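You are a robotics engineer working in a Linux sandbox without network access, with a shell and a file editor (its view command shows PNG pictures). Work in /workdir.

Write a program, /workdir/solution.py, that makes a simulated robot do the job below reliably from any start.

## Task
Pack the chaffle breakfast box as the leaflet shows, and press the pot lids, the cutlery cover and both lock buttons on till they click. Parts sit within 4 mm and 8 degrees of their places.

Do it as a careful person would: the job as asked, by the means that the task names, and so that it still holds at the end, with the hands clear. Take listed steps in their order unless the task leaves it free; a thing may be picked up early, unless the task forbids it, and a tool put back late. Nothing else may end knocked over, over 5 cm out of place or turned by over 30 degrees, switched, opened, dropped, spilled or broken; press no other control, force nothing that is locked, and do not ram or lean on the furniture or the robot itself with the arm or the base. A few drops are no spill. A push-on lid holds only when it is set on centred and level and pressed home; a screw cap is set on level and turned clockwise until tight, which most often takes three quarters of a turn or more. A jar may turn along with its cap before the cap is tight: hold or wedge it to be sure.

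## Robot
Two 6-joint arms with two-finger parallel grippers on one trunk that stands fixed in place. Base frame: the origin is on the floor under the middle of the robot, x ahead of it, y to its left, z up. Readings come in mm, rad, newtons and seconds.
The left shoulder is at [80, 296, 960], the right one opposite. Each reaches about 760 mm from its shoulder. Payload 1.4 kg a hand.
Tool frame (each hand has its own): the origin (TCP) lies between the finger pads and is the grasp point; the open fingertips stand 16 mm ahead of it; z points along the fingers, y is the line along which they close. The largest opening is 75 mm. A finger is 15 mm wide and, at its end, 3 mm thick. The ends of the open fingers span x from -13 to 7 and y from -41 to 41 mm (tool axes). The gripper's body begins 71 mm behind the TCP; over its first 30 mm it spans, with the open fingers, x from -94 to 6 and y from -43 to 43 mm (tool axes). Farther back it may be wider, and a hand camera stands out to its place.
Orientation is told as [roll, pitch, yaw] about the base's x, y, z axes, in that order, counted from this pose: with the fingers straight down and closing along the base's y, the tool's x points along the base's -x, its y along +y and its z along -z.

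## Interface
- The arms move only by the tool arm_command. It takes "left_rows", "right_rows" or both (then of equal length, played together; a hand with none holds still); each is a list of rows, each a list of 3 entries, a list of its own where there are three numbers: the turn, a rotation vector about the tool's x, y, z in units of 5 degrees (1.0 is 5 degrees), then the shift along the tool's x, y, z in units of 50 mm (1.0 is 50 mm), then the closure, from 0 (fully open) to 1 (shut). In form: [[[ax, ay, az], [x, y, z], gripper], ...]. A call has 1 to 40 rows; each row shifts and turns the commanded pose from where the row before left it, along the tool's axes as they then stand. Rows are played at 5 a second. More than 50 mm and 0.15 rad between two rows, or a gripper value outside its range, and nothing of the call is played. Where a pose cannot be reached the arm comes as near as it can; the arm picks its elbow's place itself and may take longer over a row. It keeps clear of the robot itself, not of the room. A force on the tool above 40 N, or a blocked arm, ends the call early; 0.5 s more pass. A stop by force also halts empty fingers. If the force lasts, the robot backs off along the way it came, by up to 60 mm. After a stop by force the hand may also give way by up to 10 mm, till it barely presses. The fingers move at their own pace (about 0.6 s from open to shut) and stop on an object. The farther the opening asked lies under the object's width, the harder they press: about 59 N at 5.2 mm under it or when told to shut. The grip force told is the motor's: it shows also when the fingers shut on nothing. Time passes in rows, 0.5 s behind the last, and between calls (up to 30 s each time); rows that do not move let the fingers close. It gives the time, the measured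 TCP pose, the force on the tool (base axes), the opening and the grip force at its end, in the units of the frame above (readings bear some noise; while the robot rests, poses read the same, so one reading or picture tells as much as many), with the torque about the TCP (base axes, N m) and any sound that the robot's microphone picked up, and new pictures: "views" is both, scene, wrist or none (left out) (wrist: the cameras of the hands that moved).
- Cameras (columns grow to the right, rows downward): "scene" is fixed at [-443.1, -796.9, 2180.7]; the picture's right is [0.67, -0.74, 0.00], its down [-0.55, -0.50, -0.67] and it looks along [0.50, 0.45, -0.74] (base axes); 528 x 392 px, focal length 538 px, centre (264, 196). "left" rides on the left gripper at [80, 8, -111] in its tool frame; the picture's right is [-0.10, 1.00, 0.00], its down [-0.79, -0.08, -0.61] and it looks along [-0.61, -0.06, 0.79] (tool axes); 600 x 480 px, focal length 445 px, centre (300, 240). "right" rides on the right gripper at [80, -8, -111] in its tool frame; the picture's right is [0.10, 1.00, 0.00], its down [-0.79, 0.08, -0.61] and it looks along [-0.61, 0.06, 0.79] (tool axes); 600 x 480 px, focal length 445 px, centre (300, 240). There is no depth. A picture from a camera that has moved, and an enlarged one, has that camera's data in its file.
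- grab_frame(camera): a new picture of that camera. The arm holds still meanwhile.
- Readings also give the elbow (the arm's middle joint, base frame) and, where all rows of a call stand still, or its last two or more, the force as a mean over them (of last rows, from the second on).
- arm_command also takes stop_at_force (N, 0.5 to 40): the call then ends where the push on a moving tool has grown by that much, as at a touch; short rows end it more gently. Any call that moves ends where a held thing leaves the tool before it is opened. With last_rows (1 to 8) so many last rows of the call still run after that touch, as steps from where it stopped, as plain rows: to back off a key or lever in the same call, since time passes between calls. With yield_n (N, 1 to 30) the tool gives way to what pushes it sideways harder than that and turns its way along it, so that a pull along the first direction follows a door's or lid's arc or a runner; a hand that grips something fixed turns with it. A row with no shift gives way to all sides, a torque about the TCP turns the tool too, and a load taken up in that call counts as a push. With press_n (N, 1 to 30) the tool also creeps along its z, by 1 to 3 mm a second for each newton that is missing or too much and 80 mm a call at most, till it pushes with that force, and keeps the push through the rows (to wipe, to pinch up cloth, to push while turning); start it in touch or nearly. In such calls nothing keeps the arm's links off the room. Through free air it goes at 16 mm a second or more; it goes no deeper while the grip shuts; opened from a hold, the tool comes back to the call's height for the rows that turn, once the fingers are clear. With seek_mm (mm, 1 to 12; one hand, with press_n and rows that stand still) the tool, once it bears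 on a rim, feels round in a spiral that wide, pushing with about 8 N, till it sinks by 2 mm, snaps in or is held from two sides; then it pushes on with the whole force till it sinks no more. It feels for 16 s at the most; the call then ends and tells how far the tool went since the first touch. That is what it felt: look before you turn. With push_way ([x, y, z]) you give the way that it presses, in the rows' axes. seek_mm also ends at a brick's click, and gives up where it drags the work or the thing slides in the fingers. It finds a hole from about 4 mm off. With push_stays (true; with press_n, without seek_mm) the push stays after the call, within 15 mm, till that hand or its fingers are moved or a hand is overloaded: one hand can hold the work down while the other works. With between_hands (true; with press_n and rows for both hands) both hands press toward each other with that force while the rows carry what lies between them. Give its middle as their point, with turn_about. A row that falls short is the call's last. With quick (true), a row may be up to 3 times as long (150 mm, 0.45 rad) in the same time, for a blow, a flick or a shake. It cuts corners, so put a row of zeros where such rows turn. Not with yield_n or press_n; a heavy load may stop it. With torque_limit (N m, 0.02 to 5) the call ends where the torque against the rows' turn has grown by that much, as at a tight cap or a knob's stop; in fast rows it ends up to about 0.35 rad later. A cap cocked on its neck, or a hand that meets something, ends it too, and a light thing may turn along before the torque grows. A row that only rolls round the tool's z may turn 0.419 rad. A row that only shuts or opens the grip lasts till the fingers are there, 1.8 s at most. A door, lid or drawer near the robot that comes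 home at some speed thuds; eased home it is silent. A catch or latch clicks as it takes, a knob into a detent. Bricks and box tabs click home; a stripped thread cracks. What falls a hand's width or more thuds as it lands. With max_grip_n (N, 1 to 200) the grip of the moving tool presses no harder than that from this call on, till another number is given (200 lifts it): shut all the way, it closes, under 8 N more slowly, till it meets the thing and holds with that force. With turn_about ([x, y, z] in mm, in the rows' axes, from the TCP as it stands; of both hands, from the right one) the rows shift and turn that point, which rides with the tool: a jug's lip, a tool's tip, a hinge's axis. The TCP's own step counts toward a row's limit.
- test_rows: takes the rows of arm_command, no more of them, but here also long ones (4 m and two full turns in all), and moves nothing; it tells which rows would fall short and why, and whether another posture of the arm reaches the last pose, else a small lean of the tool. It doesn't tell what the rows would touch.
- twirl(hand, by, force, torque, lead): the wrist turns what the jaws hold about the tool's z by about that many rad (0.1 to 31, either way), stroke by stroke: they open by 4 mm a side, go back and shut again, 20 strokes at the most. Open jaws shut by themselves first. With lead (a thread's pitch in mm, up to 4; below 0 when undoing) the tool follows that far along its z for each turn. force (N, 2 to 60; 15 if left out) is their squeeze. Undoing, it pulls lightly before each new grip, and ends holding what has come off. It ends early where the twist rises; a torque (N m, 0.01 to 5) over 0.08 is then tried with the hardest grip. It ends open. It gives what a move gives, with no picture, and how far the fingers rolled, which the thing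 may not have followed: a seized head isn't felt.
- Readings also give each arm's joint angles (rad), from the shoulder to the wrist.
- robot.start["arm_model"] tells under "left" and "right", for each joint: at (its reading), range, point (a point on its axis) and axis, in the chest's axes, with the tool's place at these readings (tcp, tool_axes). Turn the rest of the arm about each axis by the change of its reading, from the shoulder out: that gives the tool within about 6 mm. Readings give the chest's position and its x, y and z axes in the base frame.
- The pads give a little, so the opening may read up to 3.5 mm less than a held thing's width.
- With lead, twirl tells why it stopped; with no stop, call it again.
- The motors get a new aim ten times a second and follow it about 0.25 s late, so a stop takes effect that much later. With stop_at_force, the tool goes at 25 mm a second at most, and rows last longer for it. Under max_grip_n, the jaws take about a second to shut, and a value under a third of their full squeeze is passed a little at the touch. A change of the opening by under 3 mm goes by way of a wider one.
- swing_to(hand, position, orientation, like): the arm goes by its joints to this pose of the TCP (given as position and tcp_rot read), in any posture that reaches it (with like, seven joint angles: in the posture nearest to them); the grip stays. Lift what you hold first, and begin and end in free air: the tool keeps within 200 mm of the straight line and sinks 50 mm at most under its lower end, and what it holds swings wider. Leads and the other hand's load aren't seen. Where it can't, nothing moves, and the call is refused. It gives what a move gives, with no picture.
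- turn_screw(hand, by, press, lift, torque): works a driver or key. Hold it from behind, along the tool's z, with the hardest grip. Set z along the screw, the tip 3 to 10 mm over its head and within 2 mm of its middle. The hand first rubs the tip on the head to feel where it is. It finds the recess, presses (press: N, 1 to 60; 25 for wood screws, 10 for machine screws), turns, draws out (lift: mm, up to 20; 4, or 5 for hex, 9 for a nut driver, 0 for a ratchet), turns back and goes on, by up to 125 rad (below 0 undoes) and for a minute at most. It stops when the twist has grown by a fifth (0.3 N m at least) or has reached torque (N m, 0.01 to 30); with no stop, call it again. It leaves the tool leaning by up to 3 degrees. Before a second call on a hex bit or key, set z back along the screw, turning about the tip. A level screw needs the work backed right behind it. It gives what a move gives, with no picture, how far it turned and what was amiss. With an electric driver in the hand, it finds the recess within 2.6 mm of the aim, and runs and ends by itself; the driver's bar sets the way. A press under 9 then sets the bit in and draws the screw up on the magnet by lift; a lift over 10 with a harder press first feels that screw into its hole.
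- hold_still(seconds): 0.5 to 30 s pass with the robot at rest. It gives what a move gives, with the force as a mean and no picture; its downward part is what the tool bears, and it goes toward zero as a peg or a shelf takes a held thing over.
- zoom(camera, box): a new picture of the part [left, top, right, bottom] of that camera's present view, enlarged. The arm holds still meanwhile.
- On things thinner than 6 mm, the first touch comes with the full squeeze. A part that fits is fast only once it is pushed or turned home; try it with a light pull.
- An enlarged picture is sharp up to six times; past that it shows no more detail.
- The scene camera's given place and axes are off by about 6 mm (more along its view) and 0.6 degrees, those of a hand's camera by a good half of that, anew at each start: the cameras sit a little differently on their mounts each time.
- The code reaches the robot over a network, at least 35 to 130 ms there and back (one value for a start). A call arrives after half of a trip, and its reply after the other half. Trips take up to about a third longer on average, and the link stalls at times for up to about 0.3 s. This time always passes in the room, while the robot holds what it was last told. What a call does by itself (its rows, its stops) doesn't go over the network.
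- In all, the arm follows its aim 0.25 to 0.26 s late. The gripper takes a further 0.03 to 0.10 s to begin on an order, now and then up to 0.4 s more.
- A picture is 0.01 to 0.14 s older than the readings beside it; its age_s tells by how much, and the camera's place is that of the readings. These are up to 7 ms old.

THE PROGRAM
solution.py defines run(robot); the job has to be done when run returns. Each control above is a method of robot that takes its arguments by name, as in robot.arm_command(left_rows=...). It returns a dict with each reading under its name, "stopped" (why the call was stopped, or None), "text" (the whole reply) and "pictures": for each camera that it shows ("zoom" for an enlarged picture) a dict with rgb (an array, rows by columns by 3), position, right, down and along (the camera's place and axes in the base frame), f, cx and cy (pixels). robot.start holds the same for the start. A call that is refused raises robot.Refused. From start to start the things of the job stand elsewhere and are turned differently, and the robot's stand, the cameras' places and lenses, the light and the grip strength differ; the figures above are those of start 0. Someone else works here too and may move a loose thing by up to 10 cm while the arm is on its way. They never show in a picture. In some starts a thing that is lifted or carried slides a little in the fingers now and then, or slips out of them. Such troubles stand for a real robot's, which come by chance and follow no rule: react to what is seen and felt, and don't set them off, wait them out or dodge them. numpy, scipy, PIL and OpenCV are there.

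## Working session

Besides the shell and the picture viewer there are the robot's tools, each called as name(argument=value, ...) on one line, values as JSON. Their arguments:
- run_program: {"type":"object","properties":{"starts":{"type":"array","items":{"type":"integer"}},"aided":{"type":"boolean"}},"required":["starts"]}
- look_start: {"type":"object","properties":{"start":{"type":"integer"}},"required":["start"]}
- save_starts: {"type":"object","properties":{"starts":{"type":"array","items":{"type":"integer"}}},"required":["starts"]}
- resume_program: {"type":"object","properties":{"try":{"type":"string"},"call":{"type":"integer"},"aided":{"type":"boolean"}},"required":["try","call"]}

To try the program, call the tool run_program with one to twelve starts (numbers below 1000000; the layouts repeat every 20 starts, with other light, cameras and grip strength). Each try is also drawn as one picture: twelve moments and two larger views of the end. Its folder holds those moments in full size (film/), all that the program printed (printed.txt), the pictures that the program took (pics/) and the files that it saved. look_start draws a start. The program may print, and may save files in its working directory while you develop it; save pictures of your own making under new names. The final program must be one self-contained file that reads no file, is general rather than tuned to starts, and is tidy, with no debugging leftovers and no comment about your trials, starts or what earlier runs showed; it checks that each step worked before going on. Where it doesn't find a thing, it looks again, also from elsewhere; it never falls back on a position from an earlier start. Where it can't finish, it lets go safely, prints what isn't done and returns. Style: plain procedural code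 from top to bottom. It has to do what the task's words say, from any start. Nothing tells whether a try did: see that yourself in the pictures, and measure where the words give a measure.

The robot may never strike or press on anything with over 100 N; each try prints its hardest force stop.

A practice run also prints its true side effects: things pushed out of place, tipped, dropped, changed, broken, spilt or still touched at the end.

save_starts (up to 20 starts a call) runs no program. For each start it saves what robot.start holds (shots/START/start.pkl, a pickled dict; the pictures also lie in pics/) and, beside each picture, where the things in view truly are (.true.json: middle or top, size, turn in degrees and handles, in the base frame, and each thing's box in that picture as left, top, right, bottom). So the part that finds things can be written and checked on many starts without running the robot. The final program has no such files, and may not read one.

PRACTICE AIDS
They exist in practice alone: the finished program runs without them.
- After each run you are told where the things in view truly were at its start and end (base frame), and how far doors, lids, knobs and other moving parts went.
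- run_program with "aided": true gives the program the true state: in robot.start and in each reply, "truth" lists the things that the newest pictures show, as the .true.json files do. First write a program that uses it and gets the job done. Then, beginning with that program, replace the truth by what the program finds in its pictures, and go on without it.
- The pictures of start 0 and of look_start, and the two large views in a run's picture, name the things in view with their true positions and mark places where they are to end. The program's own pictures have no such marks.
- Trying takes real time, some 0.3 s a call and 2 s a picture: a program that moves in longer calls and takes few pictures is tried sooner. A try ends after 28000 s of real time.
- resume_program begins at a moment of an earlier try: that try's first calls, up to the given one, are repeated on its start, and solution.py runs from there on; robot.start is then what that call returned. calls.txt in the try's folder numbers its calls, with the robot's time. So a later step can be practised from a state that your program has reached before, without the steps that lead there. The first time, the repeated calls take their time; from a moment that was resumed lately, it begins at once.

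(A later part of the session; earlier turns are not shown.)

```bash
cd /workdir; cat src/j_handling.py
```

```text
# ---------------------------------------------------------------- handling a part

SQUEEZE = {'sausage': 25, 'chaffle': 25, 'syrup pot': 35, 'cheese pot': 35}
ENTRY = {'long divider': 58, 'short divider': 58, 'sausage': 9, 'ice pack': 58, 'chaffle': 15, 'syrup pot': 7, 'cheese pot': 7,
         'pot lid': 9, 'lid': 16, 'button': 11, 'fork': 13, 'spoon': 13, 'cover': 10}
TIP = (0, 0, FINGERTIP)
PRESSED = ('pot lid', 'button', 'cover')
PRESSING = 18.                     # so far below a touch, the stretched arm presses with a few newtons
NUDGES = np.array(sorted(itertools.product(range(-4, 5), (-1.5, 0, 1.5), range(-5, 3)), key=lambda v: norm(np.multiply(v, [1, 2, 1]))))


def hands_for(pose):
    return [hand for hand in SIDE if norm((pose[:3, 3] - shoulder(hand))[:2]) < 800]


def hover_over(hand, tool, least, maps):
    """The lowest pose, at least so far above a tool pose, in which the hand and its load are clear of everything."""
    tools = shift(z=np.r_[np.arange(least, 135, 8), np.arange(least, 0, -8)]) @ tool
    q = solve_joints(hand, tools)
    good = np.flatnonzero(joint_room(hand, q) > 0.005)
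    if not len(good):
        return links(hand, raised(hand, solve_joints(hand, tool, 0.9999), least))[6]
    return tools[good[np.minimum(headroom(hand, q[good], maps), 4).argmax()]]


def rise(hand, least=HOVER, speed=90.):
    glide(hand, hover_over(hand, tool_pose(hand), least, relief()), speed)


def lower(hand, goal, heights, point=(0, 0, 0)):
    """Goes down by way of heights above a pose until something is in the way; tells how far above the pose it ends.

    Where the tool stays behind, it is asked once more, since that may be the joints' friction alone.
    """
    for height in heights:
        for beyond in (0, 3):
            slide(hand, shift(z=height - beyond) @ goal, 40. if height > 0 else 25.)
            left = (apply(tool_pose(hand), [point]) - apply(goal, [point]))[0, 2]
            if left < max(height, -1) + 4.5:
                break
        if left > height + 5.5:
            break
    return left


def press(hand, goal, point, heard):
    """Pushes a point that rides with the tool down, harder and harder, until there has been a new click; tells how high it stays.

    The push then ends without a pull, which would undo the click.
    """
    arm, aside = ARMS[hand], np.zeros(3)
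    for force in (6, 11, 16, 21, 26):
        spot = apply(tool_pose(hand), [point])[0]
        miss = spot - apply(goal, [point])[0]
        aside = aside - 0.5 * miss * [1, 1, 0]
        q = solve_joints(hand, shift(*aside[:2], miss[2]) @ goal)
        if joint_room(hand, q) < 0 or norm(miss[:2]) > 6 or WORLD['heard'] > heard:
            break
        torques = joint_screws(hand, links(hand, q)).T @ np.r_[0, 0, -force, np.cross(spot, [0, 0, -force])]
        aim = np.clip(read_joints(hand, q) + arm['sag'] + torques / STIFFNESS + STICTION * np.tanh(torques / 500), LOW, HIGH)
        if norm((links(hand, aim)[6] - links(hand, arm['q'])[6])[:3, 3]) > 80:
            break
        send(hand, in_rows(hand, [arm['aim'], aim], 0.15), rest=1)
    left = (apply(tool_pose(hand), [point]) - apply(goal, [point]))[0, 2]
    slide(hand, shift(z=-1.5) @ tool_pose(hand))
    return left


def touch_top(part):
    """Sets the shut fingertips on top of a part; returns the hand and its tool's pose, which is none if no hand gets there."""
    top, maps = centre_of(part) + [0, 0, KINDS[part['kind']]['size'][2] / 2], relief()
    tools = screw(RANDOM.normal(size=(2000, 6)) * [0, 0, 0, 0.3, 0.3, 0]) @ about(2, RANDOM.uniform(0, 2 * np.pi, 2000)) @ about(1, np.pi)
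    tools = shift(*top) @ tools @ shift(z=-FINGERTIP)
    marks = {hand: rate(hand, shift(z=6) @ tools, 0., 0., maps, HOVER) for hand in SIDE}
    hand = max(marks, key=lambda h: marks[h].max())
    if not np.isfinite(marks[hand].max()):
        return hand, None
    tool = tools[marks[hand].argmax()]
    grip(hand, 0)
    travel(hand, solve_joints(hand, hover_over(hand, tool, 25, maps)), maps)
    settle(hand, shift(z=8) @ tool, 1., 4, point=TIP)
    lower(hand, tool, (-3,), TIP)
    return hand, tool


def press_home(part):
    """Presses on top of a part with the shut fingertips; tells whether it clicked."""
    heard = WORLD['heard']
    hand, tool = touch_top(part)
    if tool is not None:
        press(hand, tool, TIP, heard)
        rise(hand)
    return WORLD['heard'] > heard


def shove(part, way, slack):
    """Draws a part that leaves no room for fingers along the box's floor, with the fingertips pressed on it; returns the hand.

    The hand goes farther by so many mm of slack, which the arm takes up before the part moves.
    """
    hand, tool = touch_top(part)
    if tool is not None:
        slide(hand, shift(z=-10) @ tool, 20.)
        start, aim, gone = apply(tool_pose(hand), [TIP])[0], np.zeros(3), np.zeros(3)
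        for _ in range(3):
            aim += 0.9 * (way + slack * unit(way) - gone)
            slide(hand, shift(*aim[:2], -10) @ tool, 20.)
            gone = apply(tool_pose(hand), [TIP])[0] - start
        slide(hand, shift(z=4) @ tool_pose(hand), 20.)
        follow(part, shift(*0.5 * way) @ part['pose'])
        rise(hand, 40)
    return hand


def attach(hand, part, grips, grasp):
    """Notes that a hand holds a part; of the turns that leave the part alike, it is taken to be upright to the hand."""
    grasps = grasp @ KINDS[part['kind']]['alike']
    part.update(hand=hand, on=None, grasp=grasps[grasps[:, 2, 2].round(3).argmin()], which=grips['which'][0], width=grips['width'][0],
                seen=False, found=False, heard=np.inf)
    ARMS[hand]['part'] = part


def let_go(hand, spare):
    """Opens the fingers so much wider than their part; where something is in their way, they ease off from it."""
    part = ARMS[hand]['part']
    update_held()
    grip(hand, part['width'] + spare)
    if ARMS[hand]['opening'] < min(part['width'] + spare, FULL_OPENING) - 1.2:
        grip(hand, ARMS[hand]['opening'] - 1)
    ARMS[hand]['part'] = part['hand'] = None


def in_hand(part):
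    """The grip in which a part is held, as a table of one."""
    return dict(which=np.array([part['which']]), grip=inverse(part['grasp'])[None], width=np.array([part['width']]), mark=np.zeros(1))


def feels(hand, width):
    """Whether the shut fingers have something of about this width between them."""
    return ARMS[hand]['opening'] > max(width - 8, 0.9)


def check_hold(part):
    """Gives the part up for lost unless it is felt between the fingers."""
    hand = part['hand']
    if not feels(hand, part['width']):
        let_go(hand, 15)
        part['lost'] = True
        raise Setback(f'the {part["kind"]} is not in the {hand} hand')


def last_look(hand, part, tool, maps):
    """Finds a part anew from close to a tool pose; returns what leads from the hand's computed pose to its true one.

    A fair fit is trusted only after the part has been looked for from elsewhere.
    """
    views, base = [look_ahead(hand, part, hover_over(hand, tool, HOVER, maps), maps)], part.get('on')
    loose = 1.5 if part['pose'][2, 3] > TABLE + 1.5 and not base or part['kind'] in ('chaffle', 'sausage') else 0.5
    warps, supports = observe(views, bearers(base) + [(part, resting(part, 3, 3, loose))])
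    part['doubted'] = not part.get('doubted') and not supports[-1] > (0.55 if base or part['kind'] in ('box', 'cheese pot') else 0.72)
    if part['doubted'] or supports[-1] < 0.42:
        lowest(part)['lost'] = part['lost'] = True
        raise Setback(f'the {part["kind"]} is not where it was')
    part['found'] = supports[-1] > 0.55
    return warps[hand]


def tip_in(hand, part, pose, grips, maps):
    """Closes slanting fingers while they draw back, so that a part tips about its foot and comes to lie between them.

    The pose is the part's as the arm reckons. Returns the tool's new pose, its pose on the part and the slant that is left;
    none if there is no room.
    """
    name, start, count = part['kind'], tool_pose(hand), 2000
    moves = RANDOM.normal(size=(count, 6)) * [8, 0, 10, 0.1, 0.2, 0.1] * RANDOM.choice([0.3, 1], (count, 1))
    tools, poses, along = start @ screw(moves * [0, 0, 0, 1, 1, 1]), np.tile(np.eye(4), (count, 1, 1)), grips['grip'][0, 0, 3]
    across = tools[:, :3, 1] * np.sign(start[:3, 1] @ pose[:3, 1])
    level = unit(np.cross(across, [0, 0, 1]))
    poses[:, :3] = np.stack([level, across, np.cross(level, across), apply(pose, [[along, 0, 0]]) - along * level], -1)
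    poses[:, 2, 3] += abs(across[:, 2]) * grips['width'][0] / 2
    tools[:, :3, 3] = apply(poses, [grips['grip'][0, :3, 3]])[:, 0] + moves[:, :3] @ start[:3, :3].T
    holds = shape_grips(name, np.zeros(count, int), inverse(poses) @ tools)
    tools = poses @ holds['grip']
    marks = holds['mark'] + np.minimum(backing(name, holds['grip']), 45) / 10 - norm(unscrew(inverse(start) @ tools) / [40, 40, 40, 0.4, 0.4, 0.4])
    marks[(comfort(hand, tools) < 0.05) | (clearance(tools, holds['width'], maps) < 2)] = -np.inf
    if not np.isfinite(marks.max()):
        return None
    grip(hand, ARMS[hand]['opening'], 15)
    for _ in range(2):
        with contextlib.suppress(Setback):
            slide(hand, tools[marks.argmax()], 25., closing=max((1 - ARMS[hand]['closure']) * FULL_OPENING - grips['width'][0] - 6, 0))
    return tools[marks.argmax()], holds['grip'][marks.argmax()], np.zeros(6)


def grab(hand, part, grips):
    """Brings the fingers round a part, after a last look at it, and shuts them; returns the part's pose in the hand."""
    name, maps = part['kind'], relief()
    tool, opening = (v[0, 0] for v in taking(part, maps)['tools'](grips, grips['take']))
    on_part, before, width, span = inverse(part['pose']) @ tool, centre_of(part), grips['width'][0], grips['span'][0]
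    grip(hand, opening)
    warp = last_look(hand, part, tool, maps)
    nudges, maps = on_part @ shift(*NUDGES.T * (1 if KINDS[name]['size'][2] > 40 else 0.3)), relief()
    serves = (comfort(hand, inverse(warp) @ part['pose'] @ nudges) > 0) & (clearance(part['pose'] @ nudges, np.full(len(nudges), opening), maps) > 0)
    if not serves.any() or norm(centre_of(part) - before) > 25:
        raise Setback(f'the {name} has shifted')
    on_part = nudges[serves.argmax()]
    goal = inverse(warp) @ part['pose'] @ on_part
    hover = hover_over(hand, goal, HOVER, maps)
    if norm(unscrew(inverse(tool_pose(hand)) @ hover) * [1, 1, 1, 100, 100, 100]) > 10:
        travel(hand, solve_joints(hand, hover), maps)
    depth = max(apply(part['pose'], KINDS[name]['hull'])[:, 2].max() - apply(goal, fingers(opening))[:, 2].min(), 0)
    if settle(hand, shift(z=min(depth + 4, HOVER)) @ goal, 1.2, 3)[2] > 6 or lower(hand, goal, np.linspace(depth, 0, int(depth / 14) + 2)[1:]) > 5:
        ARMS[hand]['shunned'].append(goal)
        glide(hand, shift(z=max((tool_pose(hand) - hover)[2, 3] + 25, 0)) @ hover, 60.)
        check_around(part)
        raise Setback(f'the fingers met something beside the {name}')
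    settle(hand, goal, 1., 3, 30.)
    turn = unscrew(inverse(grips['grip'][0]) @ grips['tool'][0])
    if name in ('chaffle', 'ice pack') and abs(goal[2, 1]) > 0.25 and part['pose'][2, 2] > 0.98 and not part.get('on'):
        goal, on_part, turn = tip_in(hand, part, goal @ inverse(on_part), grips, relief([part])) or (goal, on_part, turn)
    grip(hand, 0, min(SQUEEZE.get(name, 200), 200 if grips['sound'][0] else 15))
    turn = turn * np.clip((span - ARMS[hand]['opening']) / max(span - width - 2, 0.1), 0, 1)
    grasp = screw(unscrew(inverse(tool_pose(hand)) @ goal) * [1, 0, 1, 0, 1, 0]) @ screw(turn) @ inverse(on_part)
    pushed = lowest(part) if lowest(part)['kind'] == 'stand' else part
    follow(pushed, upright(tool_pose(hand) @ grasp @ inverse(part['pose']), centre_of(part)) @ pushed['pose'])
    if not feels(hand, width) or ARMS[hand]['opening'] > span + (2.5 if grips['sound'][0] else 5):
        ARMS[hand]['shunned'].append(goal)
        part['lost'] = len(ARMS[hand]['shunned']) > 1
        grip(hand, opening)
        raise Setback(f'the fingers did not shut on the {name}')
    attach(hand, part, grips, grasp)
    return grasp


def upright(move, point):
    """What is left of a move if a point keeps its height and only turns about the vertical count."""
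    return shift(*apply(move, [point])[0, :2], 0) @ about(2, unscrew(move)[5]) @ shift(*-point[:2], 0)


def unwedge(hand, stand):
    """Rights a held divider that leans outward in an outer slot, since the stand would hang on it as on a clamp."""
    foot = inverse(stand['pose']) @ tool_pose(hand) @ ARMS[hand]['part']['grasp']
    outward, pivot = np.sign(foot[1, 3]) * (abs(foot[1, 3]) > 16), stand['pose'] @ shift(*foot[:3, 3])
    tool = pivot @ about(0, foot[1, 2] + 0.02 * outward) @ inverse(pivot) @ tool_pose(hand)
    if outward * foot[1, 2] > 0.04 and comfort(hand, shift(z=np.array([0, HOVER])) @ tool).min() > 0:
        settle(hand, tool, 1.5, 2, 25.)


def lift_out(hand, part, sound, stand=None):
    """Lifts a part that has been grabbed. One that has to turn into the fingers is held lightly until it hangs free.

    If the stand comes up with a divider, both are put back.
    """
    if stand and sound:
        unwedge(hand, stand)
    start = tool_pose(hand)
    if not sound:
        slide(hand, hover_over(hand, start, 30 if 'divider' in part['kind'] else 12, [WORLD['fixtures']]), 30.)
        grip(hand, 0, SQUEEZE.get(part['kind'], 40))
    rise(hand, HOVER if sound else 25, 60.)
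    check_hold(part)
    if stand and came_along(hand, stand, tool_pose(hand) @ inverse(start)):
        settle(hand, shift(z=28) @ start, 1.5, 3, 40.)
        lower(hand, start, (18, 9, 1))
        let_go(hand, 12)
        part['on'], stand['lost'] = stand, True
        rise(hand)
        raise Setback(f'the stand came up with the {part["kind"]}')
    part['seen'] = find_in_hand(part, [take(hand)])


def drag(hand, tool, load, pose):
    """Draws what the hand holds over the table, which brings a load to a pose or as near as the tool gets, and lets go."""
    handle = ARMS[hand]['part']
    before = handle['pose']
    try:
        slide(hand, shift(z=1) @ tool, 45.)
        settle(hand, tool, 1.5, 2, 30.)
    finally:
        let_go(hand, 12)
        handle['pose'] = before
        follow(load, upright(tool_pose(hand) @ inverse(tool), pose[:3, 3]) @ pose)
    rise(hand)


def overturn(stand, most):
    """By what angle the stand is turned farther than so many degrees from its place."""
    turn = heading(inverse(stand['place']) @ stand['pose'])
    return turn - np.clip(turn, -most * DEG, most * DEG)


def stand_move(hand, stand, part, most):
    """The best pose to which the hand can draw the stand by the divider that it holds, and the tool's pose there.

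    It brings a part within easier reach, and leaves the stand near its place and turned by so many degrees at most.
    """
    handle, middle, start = ARMS[hand]['part'], centre_of(stand)[:2], tool_pose(hand)
    ahead, turn = RANDOM.uniform([0, -1], [1, 1], (2500, 2)).T * RANDOM.choice([0.4, 1], 2500)
< truncated lines 301-315 >
...s) > 0
        worth[some[~free]] = -np.inf
    move = moves[worth.argmax()]
    return move @ stand['pose'], move @ start


def fetch(part):
    """Turns the stand with a far divider toward the arm and draws it nearer."""
    stand, maps = part['on'], relief()
    options = [(hand, handle, picks(hand, handle, maps)) for handle in riders(stand) for hand in hands_for(handle['pose'])]
    hand, handle, grips = max(options, key=lambda option: top_mark(option[2]))
    if not len(grips['mark']):
        raise Setback(f'no hand can get hold of the {part["kind"]}')
    grab(hand, handle, some_of(grips, [0]))
    handle['on'] = stand
    if ARMS[hand]['opening'] < grips['width'][0] + 3:
        grip(hand, 0)
    pose, tool = stand_move(hand, stand, part, 22 + abs(overturn(stand, 22)) / DEG)
    drag(hand, tool, stand, pose)
    look_for(stand)


def leaning_tools(away, count):
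    """Tool poses that lean the way the arm reaches, with the lowest of the shut fingertips at the origin."""
    yaw, lean, roll = RANDOM.uniform([-0.6, 0.3, -2.1], [0.6, 1.3, 2.1], (count, 3)).T
    tools = about(2, np.arctan2(away[1], away[0]) + yaw) @ about(1, -lean) @ about(2, roll) @ about(1, np.pi)
    tips = apply(tools, finger_corners(1, FINGER[:1]))
    return shift(*-tips[..., :2].mean(1).T, -tips[..., 2].min(1)) @ tools


def sweeps(part, away, count=30000):
    """Strokes through the end of a part, which swing that end toward the arm."""
    tools, points = leaning_tools(away, count), apply(part['pose'], KINDS[part['kind']]['hull'])
    beyond, gap, height, course = RANDOM.uniform([4, 9, 3, 0.3], [20, 22, 28, 0.8], (count, 4)).T
    ahead, top = unit(tools[:, :2, 2]), points[:, 2].max() - TABLE
    sideways = ahead[:, ::-1] * [-1, 1] * RANDOM.choice([-1, 1], (count, 1))
    corners = points[((sideways - 0.3 * ahead) @ points[:, :2].T).argmin(1), :2]
    ways = np.cos(course)[:, None] * sideways - np.sin(course)[:, None] * ahead
    tools = shift(*(corners + beyond[:, None] * ahead - gap[:, None] * ways).T, TABLE + height) @ tools
    touch, lever = (height - beyond * tools[:, 2, 2] / norm(tools[:, :2, 2])) / top, (centre_of(part)[:2] - corners) @ away
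    worth = np.minimum(beyond, 14) / 3 - 5 * touch - 3 * ways @ away + np.minimum(lever, 5) / 6 - 6
    serves = (touch < 0.75) & ((tools[:, :2, 0] * sideways).sum(1) > -0.05) & (ways @ away < -0.2)
    return dict(tool=tools, way=np.c_[ways * (gap + 80)[:, None], 0 * gap], push=0 * gap, gain=0 * gap + 5 * (1 - (part['pose'][:2, 0] @ away) ** 2),
                mark=np.where(serves, worth, -np.inf))


def excess(poses):
    """By how many mm a lying part is too far for a grip; it may be farther where it lies along the arm's reach."""
    aways = [poses[..., :2, 3] - shoulder(hand)[:2] for hand in SIDE]
    return np.min([norm(away) - 510 - 130 * (unit(away) * poses[..., :2, 0]).sum(-1) ** 2 for away in aways], 0)


def pulls(part, away, count=40000):
    """Strokes that hook the fingertips over the far edge of a part and draw it toward the arm; one that stands tips over that way."""
    tools, heights, middle = leaning_tools(away, count), np.zeros(MAP_SIZE, np.float32), part['pose'] @ shift(*KINDS[part['kind']]['middle'])
    stamp(heights, solids_of([part]))
    aside, beyond, course, length = RANDOM.uniform([-12, 8, -0.7, 40], [12, 26, 0.7, 170], (count, 4)).T
    ahead, stands = unit(tools[:, :2, 2]), middle[2, 2] > 0.9
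    spots = middle[:2, 3] + aside[:, None] * ahead[:, ::-1] * [-1, 1]
    inside = (heights[cells(spots[:, None] + np.arange(50)[:, None] * ahead[:, None])] > heights.max() - 4).sum(1)
    ways = -(about(2, course)[:, :2, :2] @ ahead[..., None])[..., 0] * (60 if stands else length[:, None])
    gain = 12 * abs(unit(ways) @ middle[:2, 1]) if stands else (excess(middle) - excess(shift(*ways.T, 0) @ middle)) / 15
    worth = np.minimum(beyond, 20) / 3 - 8 * tools[:, 2, 2] - abs(aside) / 8 - 5 * course ** 2 - 8
    return dict(tool=shift(*(spots + (inside + beyond)[:, None] * ahead).T, heights.max() + 4) @ tools, way=np.c_[ways, 0 * course],
                push=np.full(count, PRESSING + 4), gain=gain, mark=np.where(inside > 0, worth, -np.inf))


def best_stroke(hand, part, away):
    """The stroke that brings a part nearest, cut short where something is in the way."""
    strokes, maps, options = together(pulls(part, away), sweeps(part, away)), relief([part]), []
    strokes['mark'] = rate(hand, strokes['tool'], 0., strokes['mark'], relief(), 25)
    strokes, lanes = best_of(strokes), np.where(WORLD['table'], maps[1], 2 * TABLE)
    for share in np.linspace(0.1, 1, 10):
        moves = shift(*strokes['way'].T * share)
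        tools, poses = moves @ strokes['tool'], shift(z=4) @ moves @ part['pose']
        free = (comfort(hand, tools) > 0) & (clearance(shift(z=-strokes['push'] / 5) @ tools, np.zeros(len(tools)), maps) > 0)
        strokes = some_of(strokes, free & ((above(poses, KINDS[part['kind']]['cloud'], lanes) > 0) | (norm(moves[:, :3, 3]) < 35)))
        options.append({**strokes, 'way': strokes['way'] * share, 'mark': strokes['mark'] + strokes['gain'] * share})
    options = together(*options)
    return best_of(some_of(options, norm(options['way']) > 30), 1)


def draw_near(part):
    """Brings a part that is too far for a grip nearer, with a stroke of the shut fingertips."""
    hand = min(SIDE, key=lambda h: norm(centre_of(part) - shoulder(h)))
    away, before, maps = unit((centre_of(part) - shoulder(hand))[:2]), centre_of(part), relief()
    stroke = best_stroke(hand, part, away)
    if not len(stroke['mark']):
        raise Setback(f'no hand can get at the {part["kind"]}')
    tool, way, push = stroke['tool'][0], stroke['way'][0], -stroke['push'][0] * np.r_[0.35 * away, 1]
    grip(hand, 0)
    warp = last_look(hand, part, tool, maps)
    tool = inverse(warp) @ shift(*centre_of(part) - before) @ tool
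    travel(hand, solve_joints(hand, hover_over(hand, tool, 25, maps)), maps)
    settle(hand, tool, 1.5, 3, point=TIP)
    part['lost'] = True
    for move in (push, way + push, way + push * [1, 1, 0] - 8 * unit(way) + [0, 0, 4]):
        slide(hand, shift(*move) @ tool, 30.)
    rise(hand, 60)
    follow(part, shift(*0.7 * way) @ part['pose'])
    look_for(part)
    part['lost'] = False


def turn_back(hand, part):
    """Turns the stand back toward its place by its last divider, and lifts that out."""
    stand, grips = part['on'], picks(hand, part, relief())
    maps, middle = relief([stand, part]), centre_of(stand)[:2]
    for share in (1, 0.8, 0.5, 0.25):
        tools = shift(*middle, 0) @ about(2, -share * overturn(stand, 24)) @ shift(*-middle, 0) @ part['pose'] @ grips['grip']
        grips = best_of({**grips, 'mark': grips['mark'] + 3 * (comfort(hand, tools) > 0.1) * (clearance(tools, grips['width'] + 12, maps) > 0)})
    grab(hand, part, some_of(grips, [0]))
    stand['pose'], tool = stand_move(hand, stand, part, 24)
    slide(hand, shift(z=1) @ tool, 45.)
    settle(hand, tool, 1.5, 2, 30.)
    lift_out(hand, part, grips['sound'][0], stand)


def hand_over(part, plan):
    """Passes a part to the other hand."""
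    giver, name, grips = part['hand'], part['kind'], plan['taken']
    taker, maps, width, back = OTHER[giver], relief(), grips['width'][0], backing(name, grips['grip'][0])
    grip(taker, width + 18)
    travel(giver, solve_joints(giver, plan['pose'] @ inverse(part['grasp'])), maps)
    travel(taker, solve_joints(taker, plan['pose'] @ grips['grip'][0] @ shift(z=-back - 30)), maps, rest=1)
    views, before = [take(giver), take(taker)], inverse(part['grasp'])
    check_hold(part)
    find_in_hand(part, views)
    warps, _ = observe(views, [(part, gripped(part))])
    if norm(unscrew(part['grasp'] @ before) * [1, 1, 1, 30, 30, 30]) > 6:
        raise Setback(f'the {name} has slid in the fingers')
    goal = inverse(warps[taker]) @ warps[giver] @ part['pose'] @ grips['grip'][0]
    there = all(norm(settle(taker, goal @ shift(z=-way), 1.2, 4, 40.)) < 4 for way in (back, 0))
    if there:
        grip(taker, 0, SQUEEZE.get(name, 200))
    if not there or not feels(taker, width) or ARMS[taker]['opening'] > width + 5:
        grip(taker, width + 18)
        withdraw(taker, back + 30)
        raise Setback(f'the {taker} hand did not get the {name}')
    back = backing(name, inverse(part['grasp']))
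    let_go(giver, 14)
    attach(taker, part, grips, inverse(grips['grip'][0]))
    withdraw(giver, back + 30)
    travel(giver, home(giver), maps)
    check_hold(part)


def withdraw(hand, way):
    """Goes back along the fingers, so far or as far as the arm can."""
    tools = tool_pose(hand) @ shift(z=-np.arange(way, 0, -5))
    slide(hand, tools[(joint_room(hand, solve_joints(hand, tools)) > 0).argmax()], 80.)


def way_down(part, task):
    """The best way of setting a part down as it is held, in a table that is empty if there is none."""
    best = with_task(part['hand'], in_hand(part), task, more=6)
    if len(best['mark']):
        best = together(best, with_task(part['hand'], in_hand(part), task, best['leave'], more=4))
    return best_of(best, 1)


def look_at_both(hand, part, busy):
    """Pictures of a part from both hands; if it is held, also of where it will be at the given joint angles."""
    update_held()
    cloud = KINDS[part['kind']]['cloud']
    cloud = cloud[::len(cloud) // 20 + 1]
    spots = np.vstack([apply(links(hand, q)[6] @ part['grasp'], cloud) for q in busy] if part['hand'] else [apply(part['pose'], cloud)])
    return watch(OTHER[hand], spots + [0, 0, 1], busy, around(part)) + [take(hand)]


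def came_along(hand, stand, move):
    """Whether the stand is rather seen where a move of the hand would have taken it than where it stood."""
    views, shape, marks = look_at_both(hand, stand, [true_joints(hand)]), KINDS['stand'], []
    maps = [hunting_maps(view, shape, around(stand)) for view in views]
    for pose, spread in ((move @ stand['pose'], np.array([3, 3, 4, 0.12, 0.05, 0.05])), (stand['pose'], np.array([6, 6, 0, 0, 0, 0.08]))):
        marks.append(hunt(shape, pose @ screw(RANDOM.normal(size=(200, 6)) * spread), views, maps, np.diag(spread) / 3, 3)[1][0])
    return marks[0] > marks[1] + 0.1


def roll_to_wall(hand, part, tool):
    """Rolls the ice pack from a tool pose till its foot is at the box's wall, from where it falls clear of the divider's guide."""
    top = apply(part['grasp'], [[0, 0, 50]])[0]
    pivot = shift(*apply(tool, [top])[0]) @ about(2, heading(WORLD['box']['pose']))
    with contextlib.suppress(Setback):
        settle(hand, pivot @ about(0, 4 * DEG) @ inverse(pivot) @ tool, 1., 2, 25., top)


def ease_off_guide(part, seat):
    """Pinches an ice pack that has caught on the divider's guide and lets it fall anew; returns the hand that did it."""
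    maps, box = relief(), WORLD['box']
    hand, grips = max(((hand, picks(hand, part, maps)) for hand in SIDE), key=lambda option: top_mark(option[1]))
    if not len(grips['mark']):
        part['lost'] = True
        raise Setback('no hand can get hold of the ice pack')
    grab(hand, part, some_of(grips, [0]))
    roll_to_wall(hand, part, shift(z=2) @ tool_pose(hand))
    let_go(hand, 4)
    part.update(pose=box['pose'] @ seat, on=box, seat=seat)
    rise(hand, 40)
    return hand


def set_down(part, task, way, base=None):
    """Sets a held part down: into a seat on a base, or on the table."""
    hand, name = part['hand'], part['kind']
    pose, drop = task['poses'](way)[0], task['drop'](way)[0]
    seat = inverse(base['pose']) @ pose if base else pose
    entry = max(ENTRY[name] if base else 0, drop)
    maps, heard = relief(), WORLD['heard']
    tool = shift(z=drop) @ pose @ inverse(part['grasp'])
    travel(hand, solve_joints(hand, hover_over(hand, tool, max(task['lift'] - drop, 10), maps)), maps, rest=1)
    for attempt in range(6):
        before = inverse(part['grasp'])
        both = base or attempt or not part['seen']
        views = look_at_both(hand, part, [true_joints(hand), solve_joints(hand, tool)]) if both else [take(hand)]
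        check_hold(part)
        part['seen'] = find_in_hand(part, views, 0.85 if attempt else 0.7)
        if not part['seen'] and base and attempt:
            part['astray'] = True
            raise Setback(f'the {name} is not to be seen in the hand')
        warps, supports = observe(views, bearers(base) + [(part, gripped(part))])
        if base and np.max(supports[:2 if base['kind'] == 'lid' else 1]) < 0.4:
            WORLD['box']['lost'] = True
            raise Setback('the box is not where it was')
        slid = norm(unscrew(part['grasp'] @ before) * [1, 1, 1, 40, 40, 40]) > 5
        goal = inverse(warps[hand]) @ (base['pose'] if base else np.eye(4)) @ seat @ inverse(part['grasp'])
        if comfort(hand, shift(z=drop) @ goal) < 0 or slid and not np.isfinite(task['judge'](hand, in_hand(part), way)).all():
            raise Setback(f'the {name} has slid in the fingers')
        goal = shift(*RANDOM.normal(size=2) * 0.4 * max(attempt - 1, 0)) @ goal
        point = apply(part['grasp'], [KINDS[name]['middle']])[0]
        off = (apply(tool_pose(hand), [point]) - apply(goal, [point]))[0]
        if base and norm(off[:2]) > 2.5 and off[2] > entry + 8:
            settle(hand, shift(z=off[2]) @ goal, 2., 3, 50., point)
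        settle(hand, shift(z=entry + 4) @ goal, 0.6 if base else 2., 9, 50., point)
        end = drop if drop > 0.5 else -3.5
        heights = [h for h in (entry - 2, entry - 7, *np.linspace(entry - 7, end, int(entry / 16) + 2)[1:-1]) if h > end + 2] + [end]
        try:
            left = lower(hand, goal, heights, point)
            if name in PRESSED and base and (left < entry - 4 or attempt):
                left = press(hand, goal, point, heard) - 1
        except Setback:
            if WORLD['heard'] <= heard or name not in PRESSED:
                raise
        if WORLD['heard'] > heard and name in PRESSED or left < (drop + 3 if base else 7):
            break
        glide(hand, hover_over(hand, goal, max(entry + 10, left + 10, task['lift']), maps), 60.)
        if attempt and not base and part['seen']:
            stamp(WORLD['fixtures'], moved(pose, [solid(block(-25, 25, -25, 25, 0, left))]))
            raise Setback(f'something is in the way of the {name}')
    else:
        rise(hand, 10)
        part['jams'] = part.get('jams', 0) + 1
        part['astray'] = WORLD['box']['lost'] = part['jams'] % 2 == 0
        raise Setback(f'the {name} does not go in')
    if name == 'ice pack' and base:
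        roll_to_wall(hand, part, shift(z=drop) @ goal)
    elif drop <= 0.5 and not (name in PRESSED and base):
        slide(hand, shift(z=(tool_pose(hand) - goal)[2, 3]) @ goal)
    let_go(hand, RELEASE.get(name, 4) if base else 10)
    part.update(pose=(base['pose'] if base else np.eye(4)) @ seat, on=base, seat=seat, heard=heard)
    rise(hand, max(40, TABLE + RIM + 8 - apply(tool_pose(hand), [TIP])[0, 2]) if base else 40)
```

```bash
cd /workdir; cat src/k_job.py
```

```text
# ---------------------------------------------------------------- the job

# The leaflet's steps in their order: the part, what it goes on, and its seat there.
STEPS = ([('long divider', 'box', shift(z=FLOOR) @ about(2, np.pi / 2))]
         + [('short divider', 'box', shift(x, y, FLOOR)) for x, y in zip((-55, 55), DIVIDER_ROWS)]
         + [('sausage', 'box', shift(55.2, y, FLOOR + 0.2)) for y in SAUSAGE_ROWS[::-1]]
         + [('ice pack', 'box', shift(-55.2, 66.2, FLOOR))]
         + [('chaffle', 'box', shift(-55.2, y, FLOOR)) for y in CHAFFLE_ROWS]
         + [(pot, 'box', shift(x, RING_ROW, FLOOR)) for pot, x in zip(('syrup pot', 'cheese pot'), RINGS)]
         + [('pot lid', pot, shift(z=29)) for pot in ('syrup pot', 'cheese pot')]
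         + [('lid', 'box', shift(z=RIM))]
         + [('button', 'box', shift(x, 0, RIM + 4.9)) for x in PINS]
         + [('fork', 'lid', shift(0, 11.8, 4.2)), ('spoon', 'lid', shift(0, -11.8, 4.2)), ('cover', 'lid', shift(z=7.3))])
FLAT = ('lid', 'ice pack', 'rack', 'cover', 'board', 'cheese pot', 'syrup pot', 'fork', 'pot lid', 'button')
FIXED = ('rack', 'board', 'stand')


def lacking(name):
    return max(sum(step[0] == name for step in STEPS), 1) - sum(part['kind'] == name for part in PARTS)


def take_stock():
    """Looks over the table and finds all that is on it."""
    y, PARTS[1:] = WORLD['box']['pose'][1, 3], []
    views = survey((260, y - 520), (830, y + 600))
    map_table(views)
    low, high = table_corners()
    for pose in find('dividers', views, low - 40, high + 40, 1, True):
        stand = dict(kind='stand', pose=pose, place=pose, hand=None)
        PARTS.extend([stand] + [dict(kind=name, pose=pose @ seat, hand=None, on=stand) for name, seat in IN_STAND])
    for names, flat in ((FLAT, True), (('ice pack', 'chaffle', 'sausage'), False), (('spoon',), True)):
        for name in filter(lacking, names):
            PARTS.extend(dict(kind=name, pose=pose, hand=None) for pose in find(name, views, low - 40, high + 40, lacking(name), flat))
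        if names is FLAT:
            recalibrate(views, [part for part in PARTS if not part.get('on')])
    for part in PARTS:
        i, j = cells(apply(part['pose'], KINDS[part['kind']]['cloud']))
        if WORLD['fixtures'][i, j].max() > TABLE + 20:
            WORLD['fixtures'][:i.max() + 40, j.min() - 10:j.max() + 10] = TABLE
    for name, _, _ in STEPS:
        if lacking(name):
            PARTS.append(dict(kind=name, pose=None, hand=None))
            with contextlib.suppress(Setback):
                look_for(PARTS[-1])


def held():
    return [arm['part'] for arm in ARMS.values() if arm['part']]


def choose_pick(part, task):
    """The hand and the grip for picking a part up, if any: one that can set it down too, or else pass it on."""
    name, maps, options = part['kind'], relief(), []
    taken = {hand: leavings(hand, name, task) for hand in SIDE}
    for hand in hands_for(part['pose']):
        grips = picks(hand, part, maps)
        if len(grips['mark']):
            options.append((top_mark(grips) - 20, hand, grips))
            if len(taken[hand]['mark']) and grips['sound'][0]:
                both = improved(hand, name, varied(grips, 250), [taking(part, maps), task])
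                options.append((top_mark(both), hand, both))
    for mark, hand, grips in list(options):
        hope = mark + 20 + top_mark(taken[OTHER[hand]]) - 8
        if 'leave' not in grips and grips['sound'][:1].any() and hope > max(option[0] for option in options) and KINDS[name]['size'][0] > 60:
            plan = plan_handover(hand, name, grips, taken[OTHER[hand]], maps)
            if plan:
                options.append((plan['mark'] - 9.5, hand, plan['given']))
    if not options:
        return None, None
    _, hand, grips = max(options, key=lambda option: (option[2]['sound'][:1].any(), option[0]))
    return hand, some_of(grips, [0])


def park(part, hands):
    """Stands a held part on the table, within reach of one of the hands. If its grip allows no better, it is left aslant and looked for."""
    for most in (0, 0.7, 1.6):
        task = parking(part, relief(), hands, tilt=most * part['grasp'][1, :3])
        way = way_down(part, task)
        if len(way['mark']):
            set_down(part, task, way['leave'])
            return look_for(part) if most else None
    raise Setback(f'there is no way to set the {part["kind"]} down')


def change_grip(part, task, direct):
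    """Passes a held part on, or stands it on the table, if that makes for a better grip; tells whether it did."""
    hand, name, maps = part['hand'], part['kind'], relief()
    taken, large = leavings(OTHER[hand], name, task), KINDS[name]['size'][0] > 60
    if large and top_mark(taken) - 7.5 > top_mark(direct):
        plan = plan_handover(hand, name, in_hand(part), taken, maps)
        if plan and plan['taken']['mark'][0] - 7.5 > top_mark(direct):
            hand_over(part, plan)
            return True
    if len(direct['mark']):
        return False
    if 'divider' in name or part['which'] and name != 'lid':
        grips = best_of(square_grips(name, 1500))
        plan = plan_handover(hand, name, in_hand(part), some_of(grips, grips['which'] == 0), maps)
        if plan:
            hand_over(part, plan)
            return True
    park(part, [hand if top_mark(leavings(hand, name, task)) > top_mark(taken) else OTHER[hand]])
    return True


def recover(trouble):
    """Gets the hands clear after a setback and finds what has been lost."""
    print(f'trying again at {WORLD["time"]:.0f} s, because {trouble}')
    for hand, arm in ARMS.items():
        update_held()
        part, arm['sag'] = arm['part'], 0.3 * arm['sag']
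        if part and not feels(hand, part['width']):
            part['lost'] = True
            let_go(hand, 15)
        elif part and part.pop('astray', False):
            park(part, [hand])
            part['lost'] = True
        if headroom(hand, true_joints(hand)[None], relief())[0] < 0:
            rise(hand, 20)
    for hand, arm in sorted(ARMS.items(), key=lambda item: bool(item[1]['part'])):
        if any(part.get('lost') for part in PARTS) if arm['part'] else arm_gap(hand, true_joints(hand)) < 60:
            with contextlib.suppress(Setback):
                stand_aside(hand)
    for part in PARTS:
        if part.get('lost') and part['pose'] is not None:
            look_for(part)
        part['lost'] = False


def persist(action, *arguments, tries=10):
    """Does an action, and tries it anew after each setback."""
    trouble = None
    for _ in range(tries):
        try:
            if trouble:
                recover(trouble)
            return action(*arguments)
        except TROUBLES as setback:
            trouble = setback
    raise trouble


def take_up(part, task_for):
    """Picks a part up with a task in mind; a far one is first drawn near enough for a good grip."""
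    while True:
        hand, grips = choose_pick(part, task_for(relief([part])))
        stand, sound = lowest(part), bool(hand) and grips['sound'][0]
        far = min(norm((centre_of(part) - shoulder(h))[:2]) for h in SIDE) > 510
        if sound or part.get('fetches', 0) >= (4 if stand['kind'] == 'stand' else 9):
            break
        if stand['kind'] == 'stand':
            fetch(part)
        elif far and stand is part and (not hand or top_mark(grips) < 1):
            draw_near(part)
        else:
            break
        part['fetches'] = part.get('fetches', 0) + 1
    if not hand:
        part['lost'] = True
        raise Setback(f'no hand can get hold of the {part["kind"]}')
    if sound and stand['kind'] == 'stand' and len(riders(stand)) == 1 and overturn(stand, 27):
        turn_back(hand, part)
    else:
        grab(hand, part, grips)
        lift_out(hand, part, sound, stand if stand['kind'] == 'stand' else None)


def deliver(part, task_for, base=None):
    """Takes a part to where a task wants it, changing the grip on the way if need be; returns the hand that left it."""
    for _ in range(4):
        if not part['hand']:
            take_up(part, task_for)
        hand, task = part['hand'], task_for(relief())
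        way = way_down(part, task)
        if top_mark(way) > 2.5 or not change_grip(part, task, way):
            set_down(part, task, way['leave'], base)
            return hand
    raise Setback(f'no grip serves for the {part["kind"]}')


def box_goal():
    """Where the box is within easy reach with few things in the way, and those things."""
    box, others = WORLD['box']['pose'], [part for part in standing() if lowest(part) is not WORLD['box']]
    dx, dy = (v.ravel() for v in np.meshgrid(np.arange(0., -200, -5), np.arange(-100., 101, 10)))
    corners = apply(shift(dx, dy) @ box, panel(-55, 55, -65, 65, 0))[..., :2]
    far = np.min([norm(corners - shoulder(hand)[:2]) for hand in SIDE], 0).max(1)
    costs = (np.maximum(far - 500, 0) / 18) ** 2 + np.hypot(dx, dy) / 300 + (3 if riders(WORLD['box']) else 0.3) * (np.hypot(dx, dy) > 0)
    costs += np.maximum(400 - box[0, 3] - dx, 0) / 50 * (dx < 0)
    costs[box[0, 3] + dx - 105 < table_corners()[0][0]] = np.inf
    waiting = [part for part in others if not part.get('done')]
    for name, on, seat in STEPS:
        for part in [part for part in waiting if part['kind'] == name and on == 'box'][:1]:
            waiting = [other for other in waiting if other is not part]
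            reaches = {hand: norm((centre_of(part) - shoulder(hand))[:2]) for hand in SIDE}
            hands = [hand for hand in SIDE if reaches[hand] <= max(580, min(reaches.values()))]
            far = np.min([norm(((shift(dx, dy) @ box @ seat)[:, :3, 3] - shoulder(hand))[:, :2]) for hand in hands], 0)
            costs += np.clip((far - 550) / 60, 0, 1) * (2 if 'divider' in name else 0.8)
    shares, in_way = np.linspace(0.2, 1, 5)[:, None], []
    for part in others:
        points = apply(part['pose'], KINDS[part['kind']]['cloud'])
        local = abs(apply(inverse(shift(dx * shares, dy * shares) @ box), points)[..., :2]) - [111 + 24 * (points[:, 2].max() > TABLE + 48), 83]
        gaps = local.max(-1).min(-1)
        in_way.append((gaps.min(0) < min(6, gaps[:, dx ** 2 + dy ** 2 == 0].min() - 1)) | (gaps[-1] < (6 if part['kind'] in FIXED else 15)))
        costs += in_way[-1] * (100 if part['kind'] in FIXED or 'divider' in part['kind'] else 1 + KINDS[part['kind']]['size'][0] / 150)
    k = costs.argmin()
    return shift(dx[k], dy[k]) @ box, [part for part, hit in zip(others, in_way) if hit[k] and part['kind'] not in FIXED]


def drag_box(goal):
    """Draws the box over the table by its wall."""
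    box, maps, options = WORLD['box'], relief(), []
    move = shift(*(goal - box['pose'])[:2, 3], 0)
    for hand in [hand for hand in SIDE if not ARMS[hand]['part']]:
        grips = picks(hand, box, maps)
        ease = comfort(hand, move @ box['pose'] @ grips['tool'])
        options.append((hand, best_of({**grips, 'mark': np.where(ease > 0.2, grips['mark'] + ease, -np.inf)}, 1)))
    hand, grips = max(options, key=lambda option: top_mark(option[1]))
    if not len(grips['mark']):
        raise Setback('no hand can get hold of the box')
    grab(hand, box, grips)
    drag(hand, move @ tool_pose(hand), box, move @ box['pose'])
    last_look(hand, box, tool_pose(hand) @ shift(z=HOVER), relief())


def bring_box_near(wanted):
    """Draws the box to where the arms reach into all of it, having put aside what is in the way. A wanted part may stay in its hand."""
    box = WORLD['box']
    goal, in_way = box_goal()
    if riders(box):
        box['place'] = box['pose']
    if norm((goal - box['pose'])[:2, 3]) > 8:
        lane = [solid(np.vstack([apply(pose, block(-135, 135, -95, 95, 0, RIM)) for pose in (box['pose'], goal)]))]
        for part in [part for part in held() if in_way or part['kind'] != wanted] + in_way:
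            deliver(part, lambda maps: parking(part, maps, list(SIDE), lane))
        for part in held():
            stand_aside(part['hand'])
        drag_box(goal)
    box['place'] = box['pose']


def seat_error(part, pose):
    """How far (mm) and by what angle (degrees) a part is off its seat; of cutlery, the roll is not judged."""
    shape = KINDS[part['kind']]
    turns = unscrew(inverse(pose) @ part['pose'] @ shape['alike'])[:, 3:] * [part['kind'] not in RELEASE, 1, 1]
    return centre_of(part) - apply(pose, [shape['middle']])[0], norm(turns).min() / DEG


def in_seat(part, pose):
    """Whether a part sits well enough. The ice pack has play between its walls, which is taken out later."""
    miss, angle = seat_error(part, pose)
    return norm(miss[:2]) < (10 if part['kind'] == 'ice pack' else 3.6) and miss[2] < 3 and angle < 7


def check_seat(hand, part, seat):
    """Looks from both hands whether a part that has just been let go sits as it should, or has caught on something."""
    views, prior, pose = look_at_both(hand, part, [true_joints(hand)]), resting(part, 3, 4, 0.6), part['pose']
    seated, lean = fit_widely(part, views, prior, pose)[2], min(14 / KINDS[part['kind']]['size'][0], 0.17)
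    if seated < 0.75:
        loose = resting(part, 3, 4, 10)
        fits = [fit_part(part, views, loose, start=pose @ shift(z=z) @ about(1, k * lean)) for z, k in ((0, 0), (7, 0), (7, 1), (7, -1))]
        pose, _, support, count, _ = max(fits, key=lambda fit: fit[2] * min(fit[3], 40))
        if support > max(seated + 0.1, 0.5) and count > 25:
            follow(part, pose)
            prior = loose
    if observe(views, bearers(part['on']) + [(part, prior)])[1][-1] < 0.35:
        part.update(lost=True, on=None)
        raise Setback(f'the {part["kind"]} is not in its seat')
    if not in_seat(part, part['on']['pose'] @ seat):
        raise Setback(f'the {part["kind"]} sits askew')


def centre_lengthwise(part, seat):
    """Shoves the ice pack to the middle of its compartment; the hand goes farther each time until the pack follows."""
    box, slack, before = WORLD['box'], 4, np.zeros(3)
    for _ in range(6):
        way = -(seat_error(part, box['pose'] @ seat)[0] @ box['pose'][:3, 0]) * box['pose'][:3, 0]
        if norm(way) < 2.5:
            break
        slack, before = slack + 4 * np.sign(way @ before), way
        check_seat(shove(part, way, slack), part, seat)


def has_clicked(part, base):
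    """Whether there has been a click since a part was brought to its seat."""
    return part['kind'] in PRESSED and part.get('on') is base and WORLD['heard'] > part.get('heard', np.inf)


def pack(part, base, seat):
    """Puts a part into its seat, unless it has just been heard or found there, and presses it home if it is to click."""
    name = part['kind']
    if has_clicked(part, base) or part.pop('found', False) and not part['hand'] and in_seat(part, base['pose'] @ seat):
        part.update(on=base, seat=seat, heard=WORLD['heard'] - has_clicked(part, base))
    elif name == 'ice pack' and part.get('on') is base and norm(seat_error(part, base['pose'] @ seat)[0]) < 14 and part.get('easings', 0) < 3:
        part['easings'] = part.get('easings', 0) + 1
        check_seat(ease_off_guide(part, seat), part, seat)
    else:
        hand = deliver(part, lambda maps: seating(part, base['pose'] @ seat, maps), base)
        if not has_clicked(part, base):
            check_seat(hand, part, seat)
    if name == 'ice pack':
        centre_lengthwise(part, seat)
    if name in PRESSED and not has_clicked(part, base):
        part['presses'] = part.get('presses', 0) + 1
        if not press_home(part) and (part['presses'] < 2 or seat_error(part, base['pose'] @ seat)[0][2] > 1):
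            raise Setback(f'the {name} has not clicked')
    part.update(done=True, clicked=has_clicked(part, base))
    for arm in ARMS.values():
        arm['shunned'].clear()


def press_anew():
    """If a part has been heard to come off, presses on those that have clicked and can still be got at, till it clicks again."""
    clicked = [part for part in PARTS if part.get('clicked')]
    shut = any(part['kind'] == 'lid' and part.get('done') for part in PARTS)
    for part in clicked:
        if WORLD['heard'] < len(clicked) and not (shut and part['kind'] == 'pot lid'):
            press_home(part)


def still_seated(part, views):
    """Fits a packed part anew; false only where the pictures clearly show that it is gone or off its seat."""
    seat = part['on']['pose'] @ part['seat']
    pose, _, support, count, _ = fit_widely(part, views, resting(part, 3, 4, 2), seat)
    part['found'] = support > 0.6 and count > 40
    if not part['found']:
        return support > 0.2 or count < 60
    follow(part, pose)
    miss, angle = seat_error(part, seat)
    return norm(miss) < 4.2 and angle < 8


def misplaced():
    """Looks into the box before it is shut, twice if in doubt; returns the steps that have to be done again."""
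    box = WORLD['box']
    suspects = [part for part in riders(box) if part.get('done') and not riders(part)]
    for _ in range(2):
        views = look_closer('box', box['pose'], [], 2.5)
        pose, _, support, _, _ = fit_widely(box, views, resting(box, 2, 1, 0.2), box['pose'])
        follow(box, pose if support > 0.55 else box['pose'])
        suspects = [part for part in suspects if support > 0.55 and not still_seated(part, views)]
        if not suspects:
            break
    for part in suspects:
        part['done'] = False
    return [(part['kind'], 'box', part['seat']) for part in suspects]


def do_step(name, on, seat):
    """One step of the leaflet, with the part of its kind that is best to be had."""
    box, base = WORLD['box'], next(part for part in PARTS if part['kind'] == on)
    if 'place' not in box or norm((box['pose'] - box['place'])[:2, 3]) > 25:
        bring_box_near(name)
    for stray in [part for part in held() if part['kind'] != name]:
        park(stray, list(SIDE))

    def distance(part):
        return min(norm(centre_of(part) - shoulder(hand)) for hand in SIDE) * (-1 if 'divider' in name else 1)
    waiting = [part for part in PARTS if part['kind'] == name and not part.get('done')]
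    if all(part['pose'] is None for part in waiting):
        look_for(waiting[0])
    waiting = [part for part in waiting if part['pose'] is not None]
    part = min(waiting, key=lambda part: (not part['hand'], part.get('on') is not base, distance(part)))
    if name == 'lid' and not part['hand'] and part['pose'][1, 0] > 0:
        part['pose'] = part['pose'] @ about(2, np.pi)
    pack(part, base, seat)


def make_ready():
    """Finds the box, calibrates both arms on it and takes stock of the table."""
    persist(find_box)
    for hand in ('right', 'left'):
        persist(calibrate_arm, hand)
        persist(travel, hand, home(hand))
    persist(take_stock, tries=3)


def make_safe():
    """Sets down what the hands hold, if need be right where they are, and takes them clear of the table."""
    for hand, arm in ARMS.items():
        with contextlib.suppress(*TROUBLES):
            if arm['part']:
                persist(park, arm['part'], [hand], tries=2)
        with contextlib.suppress(*TROUBLES):
            if arm['part']:
                height = apply(tool_pose(hand), carried(hand))[:, 2].min() - TABLE
                lower(hand, shift(z=-height) @ tool_pose(hand), np.arange(height, -4, -8))
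        with contextlib.suppress(*TROUBLES):
            grip(hand, max(arm['opening'], arm['part']['width'] + 12 if arm['part'] else 0))
            arm['part'] = None
            if headroom(hand, true_joints(hand)[None], relief())[0] < 0:
                rise(hand, 20)
            travel(hand, home(hand))


def report():
    """Prints how far each packed part was off its place when last seen, and what is not done."""
    packed, notes = [part for part in PARTS if part.get('done')], []
    for part in packed:
        miss, angle = seat_error(part, part['on']['pose'] @ part['seat'])
        notes.append(f'{part["kind"]} clicked' if part.get('clicked') else f'{part["kind"]} {norm(miss):.1f} mm/{angle:.0f} deg')
    print('packed:', ', '.join(notes))
    left = Counter(step[0] for step in STEPS) - Counter(part['kind'] for part in packed)
    print('not done: ' + ', '.join(left.elements()) if left else 'the job is done')


def run(robot):
    try:
        begin(robot)
        make_ready()
        for step in STEPS:
            for earlier in persist(misplaced) if step[0] == 'lid' else ():
                persist(do_step, *earlier)
            persist(do_step, *step)
            persist(press_anew)
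    except Exception as trouble:
        print('stopped, because', trouble)
    make_safe()
    report()
```

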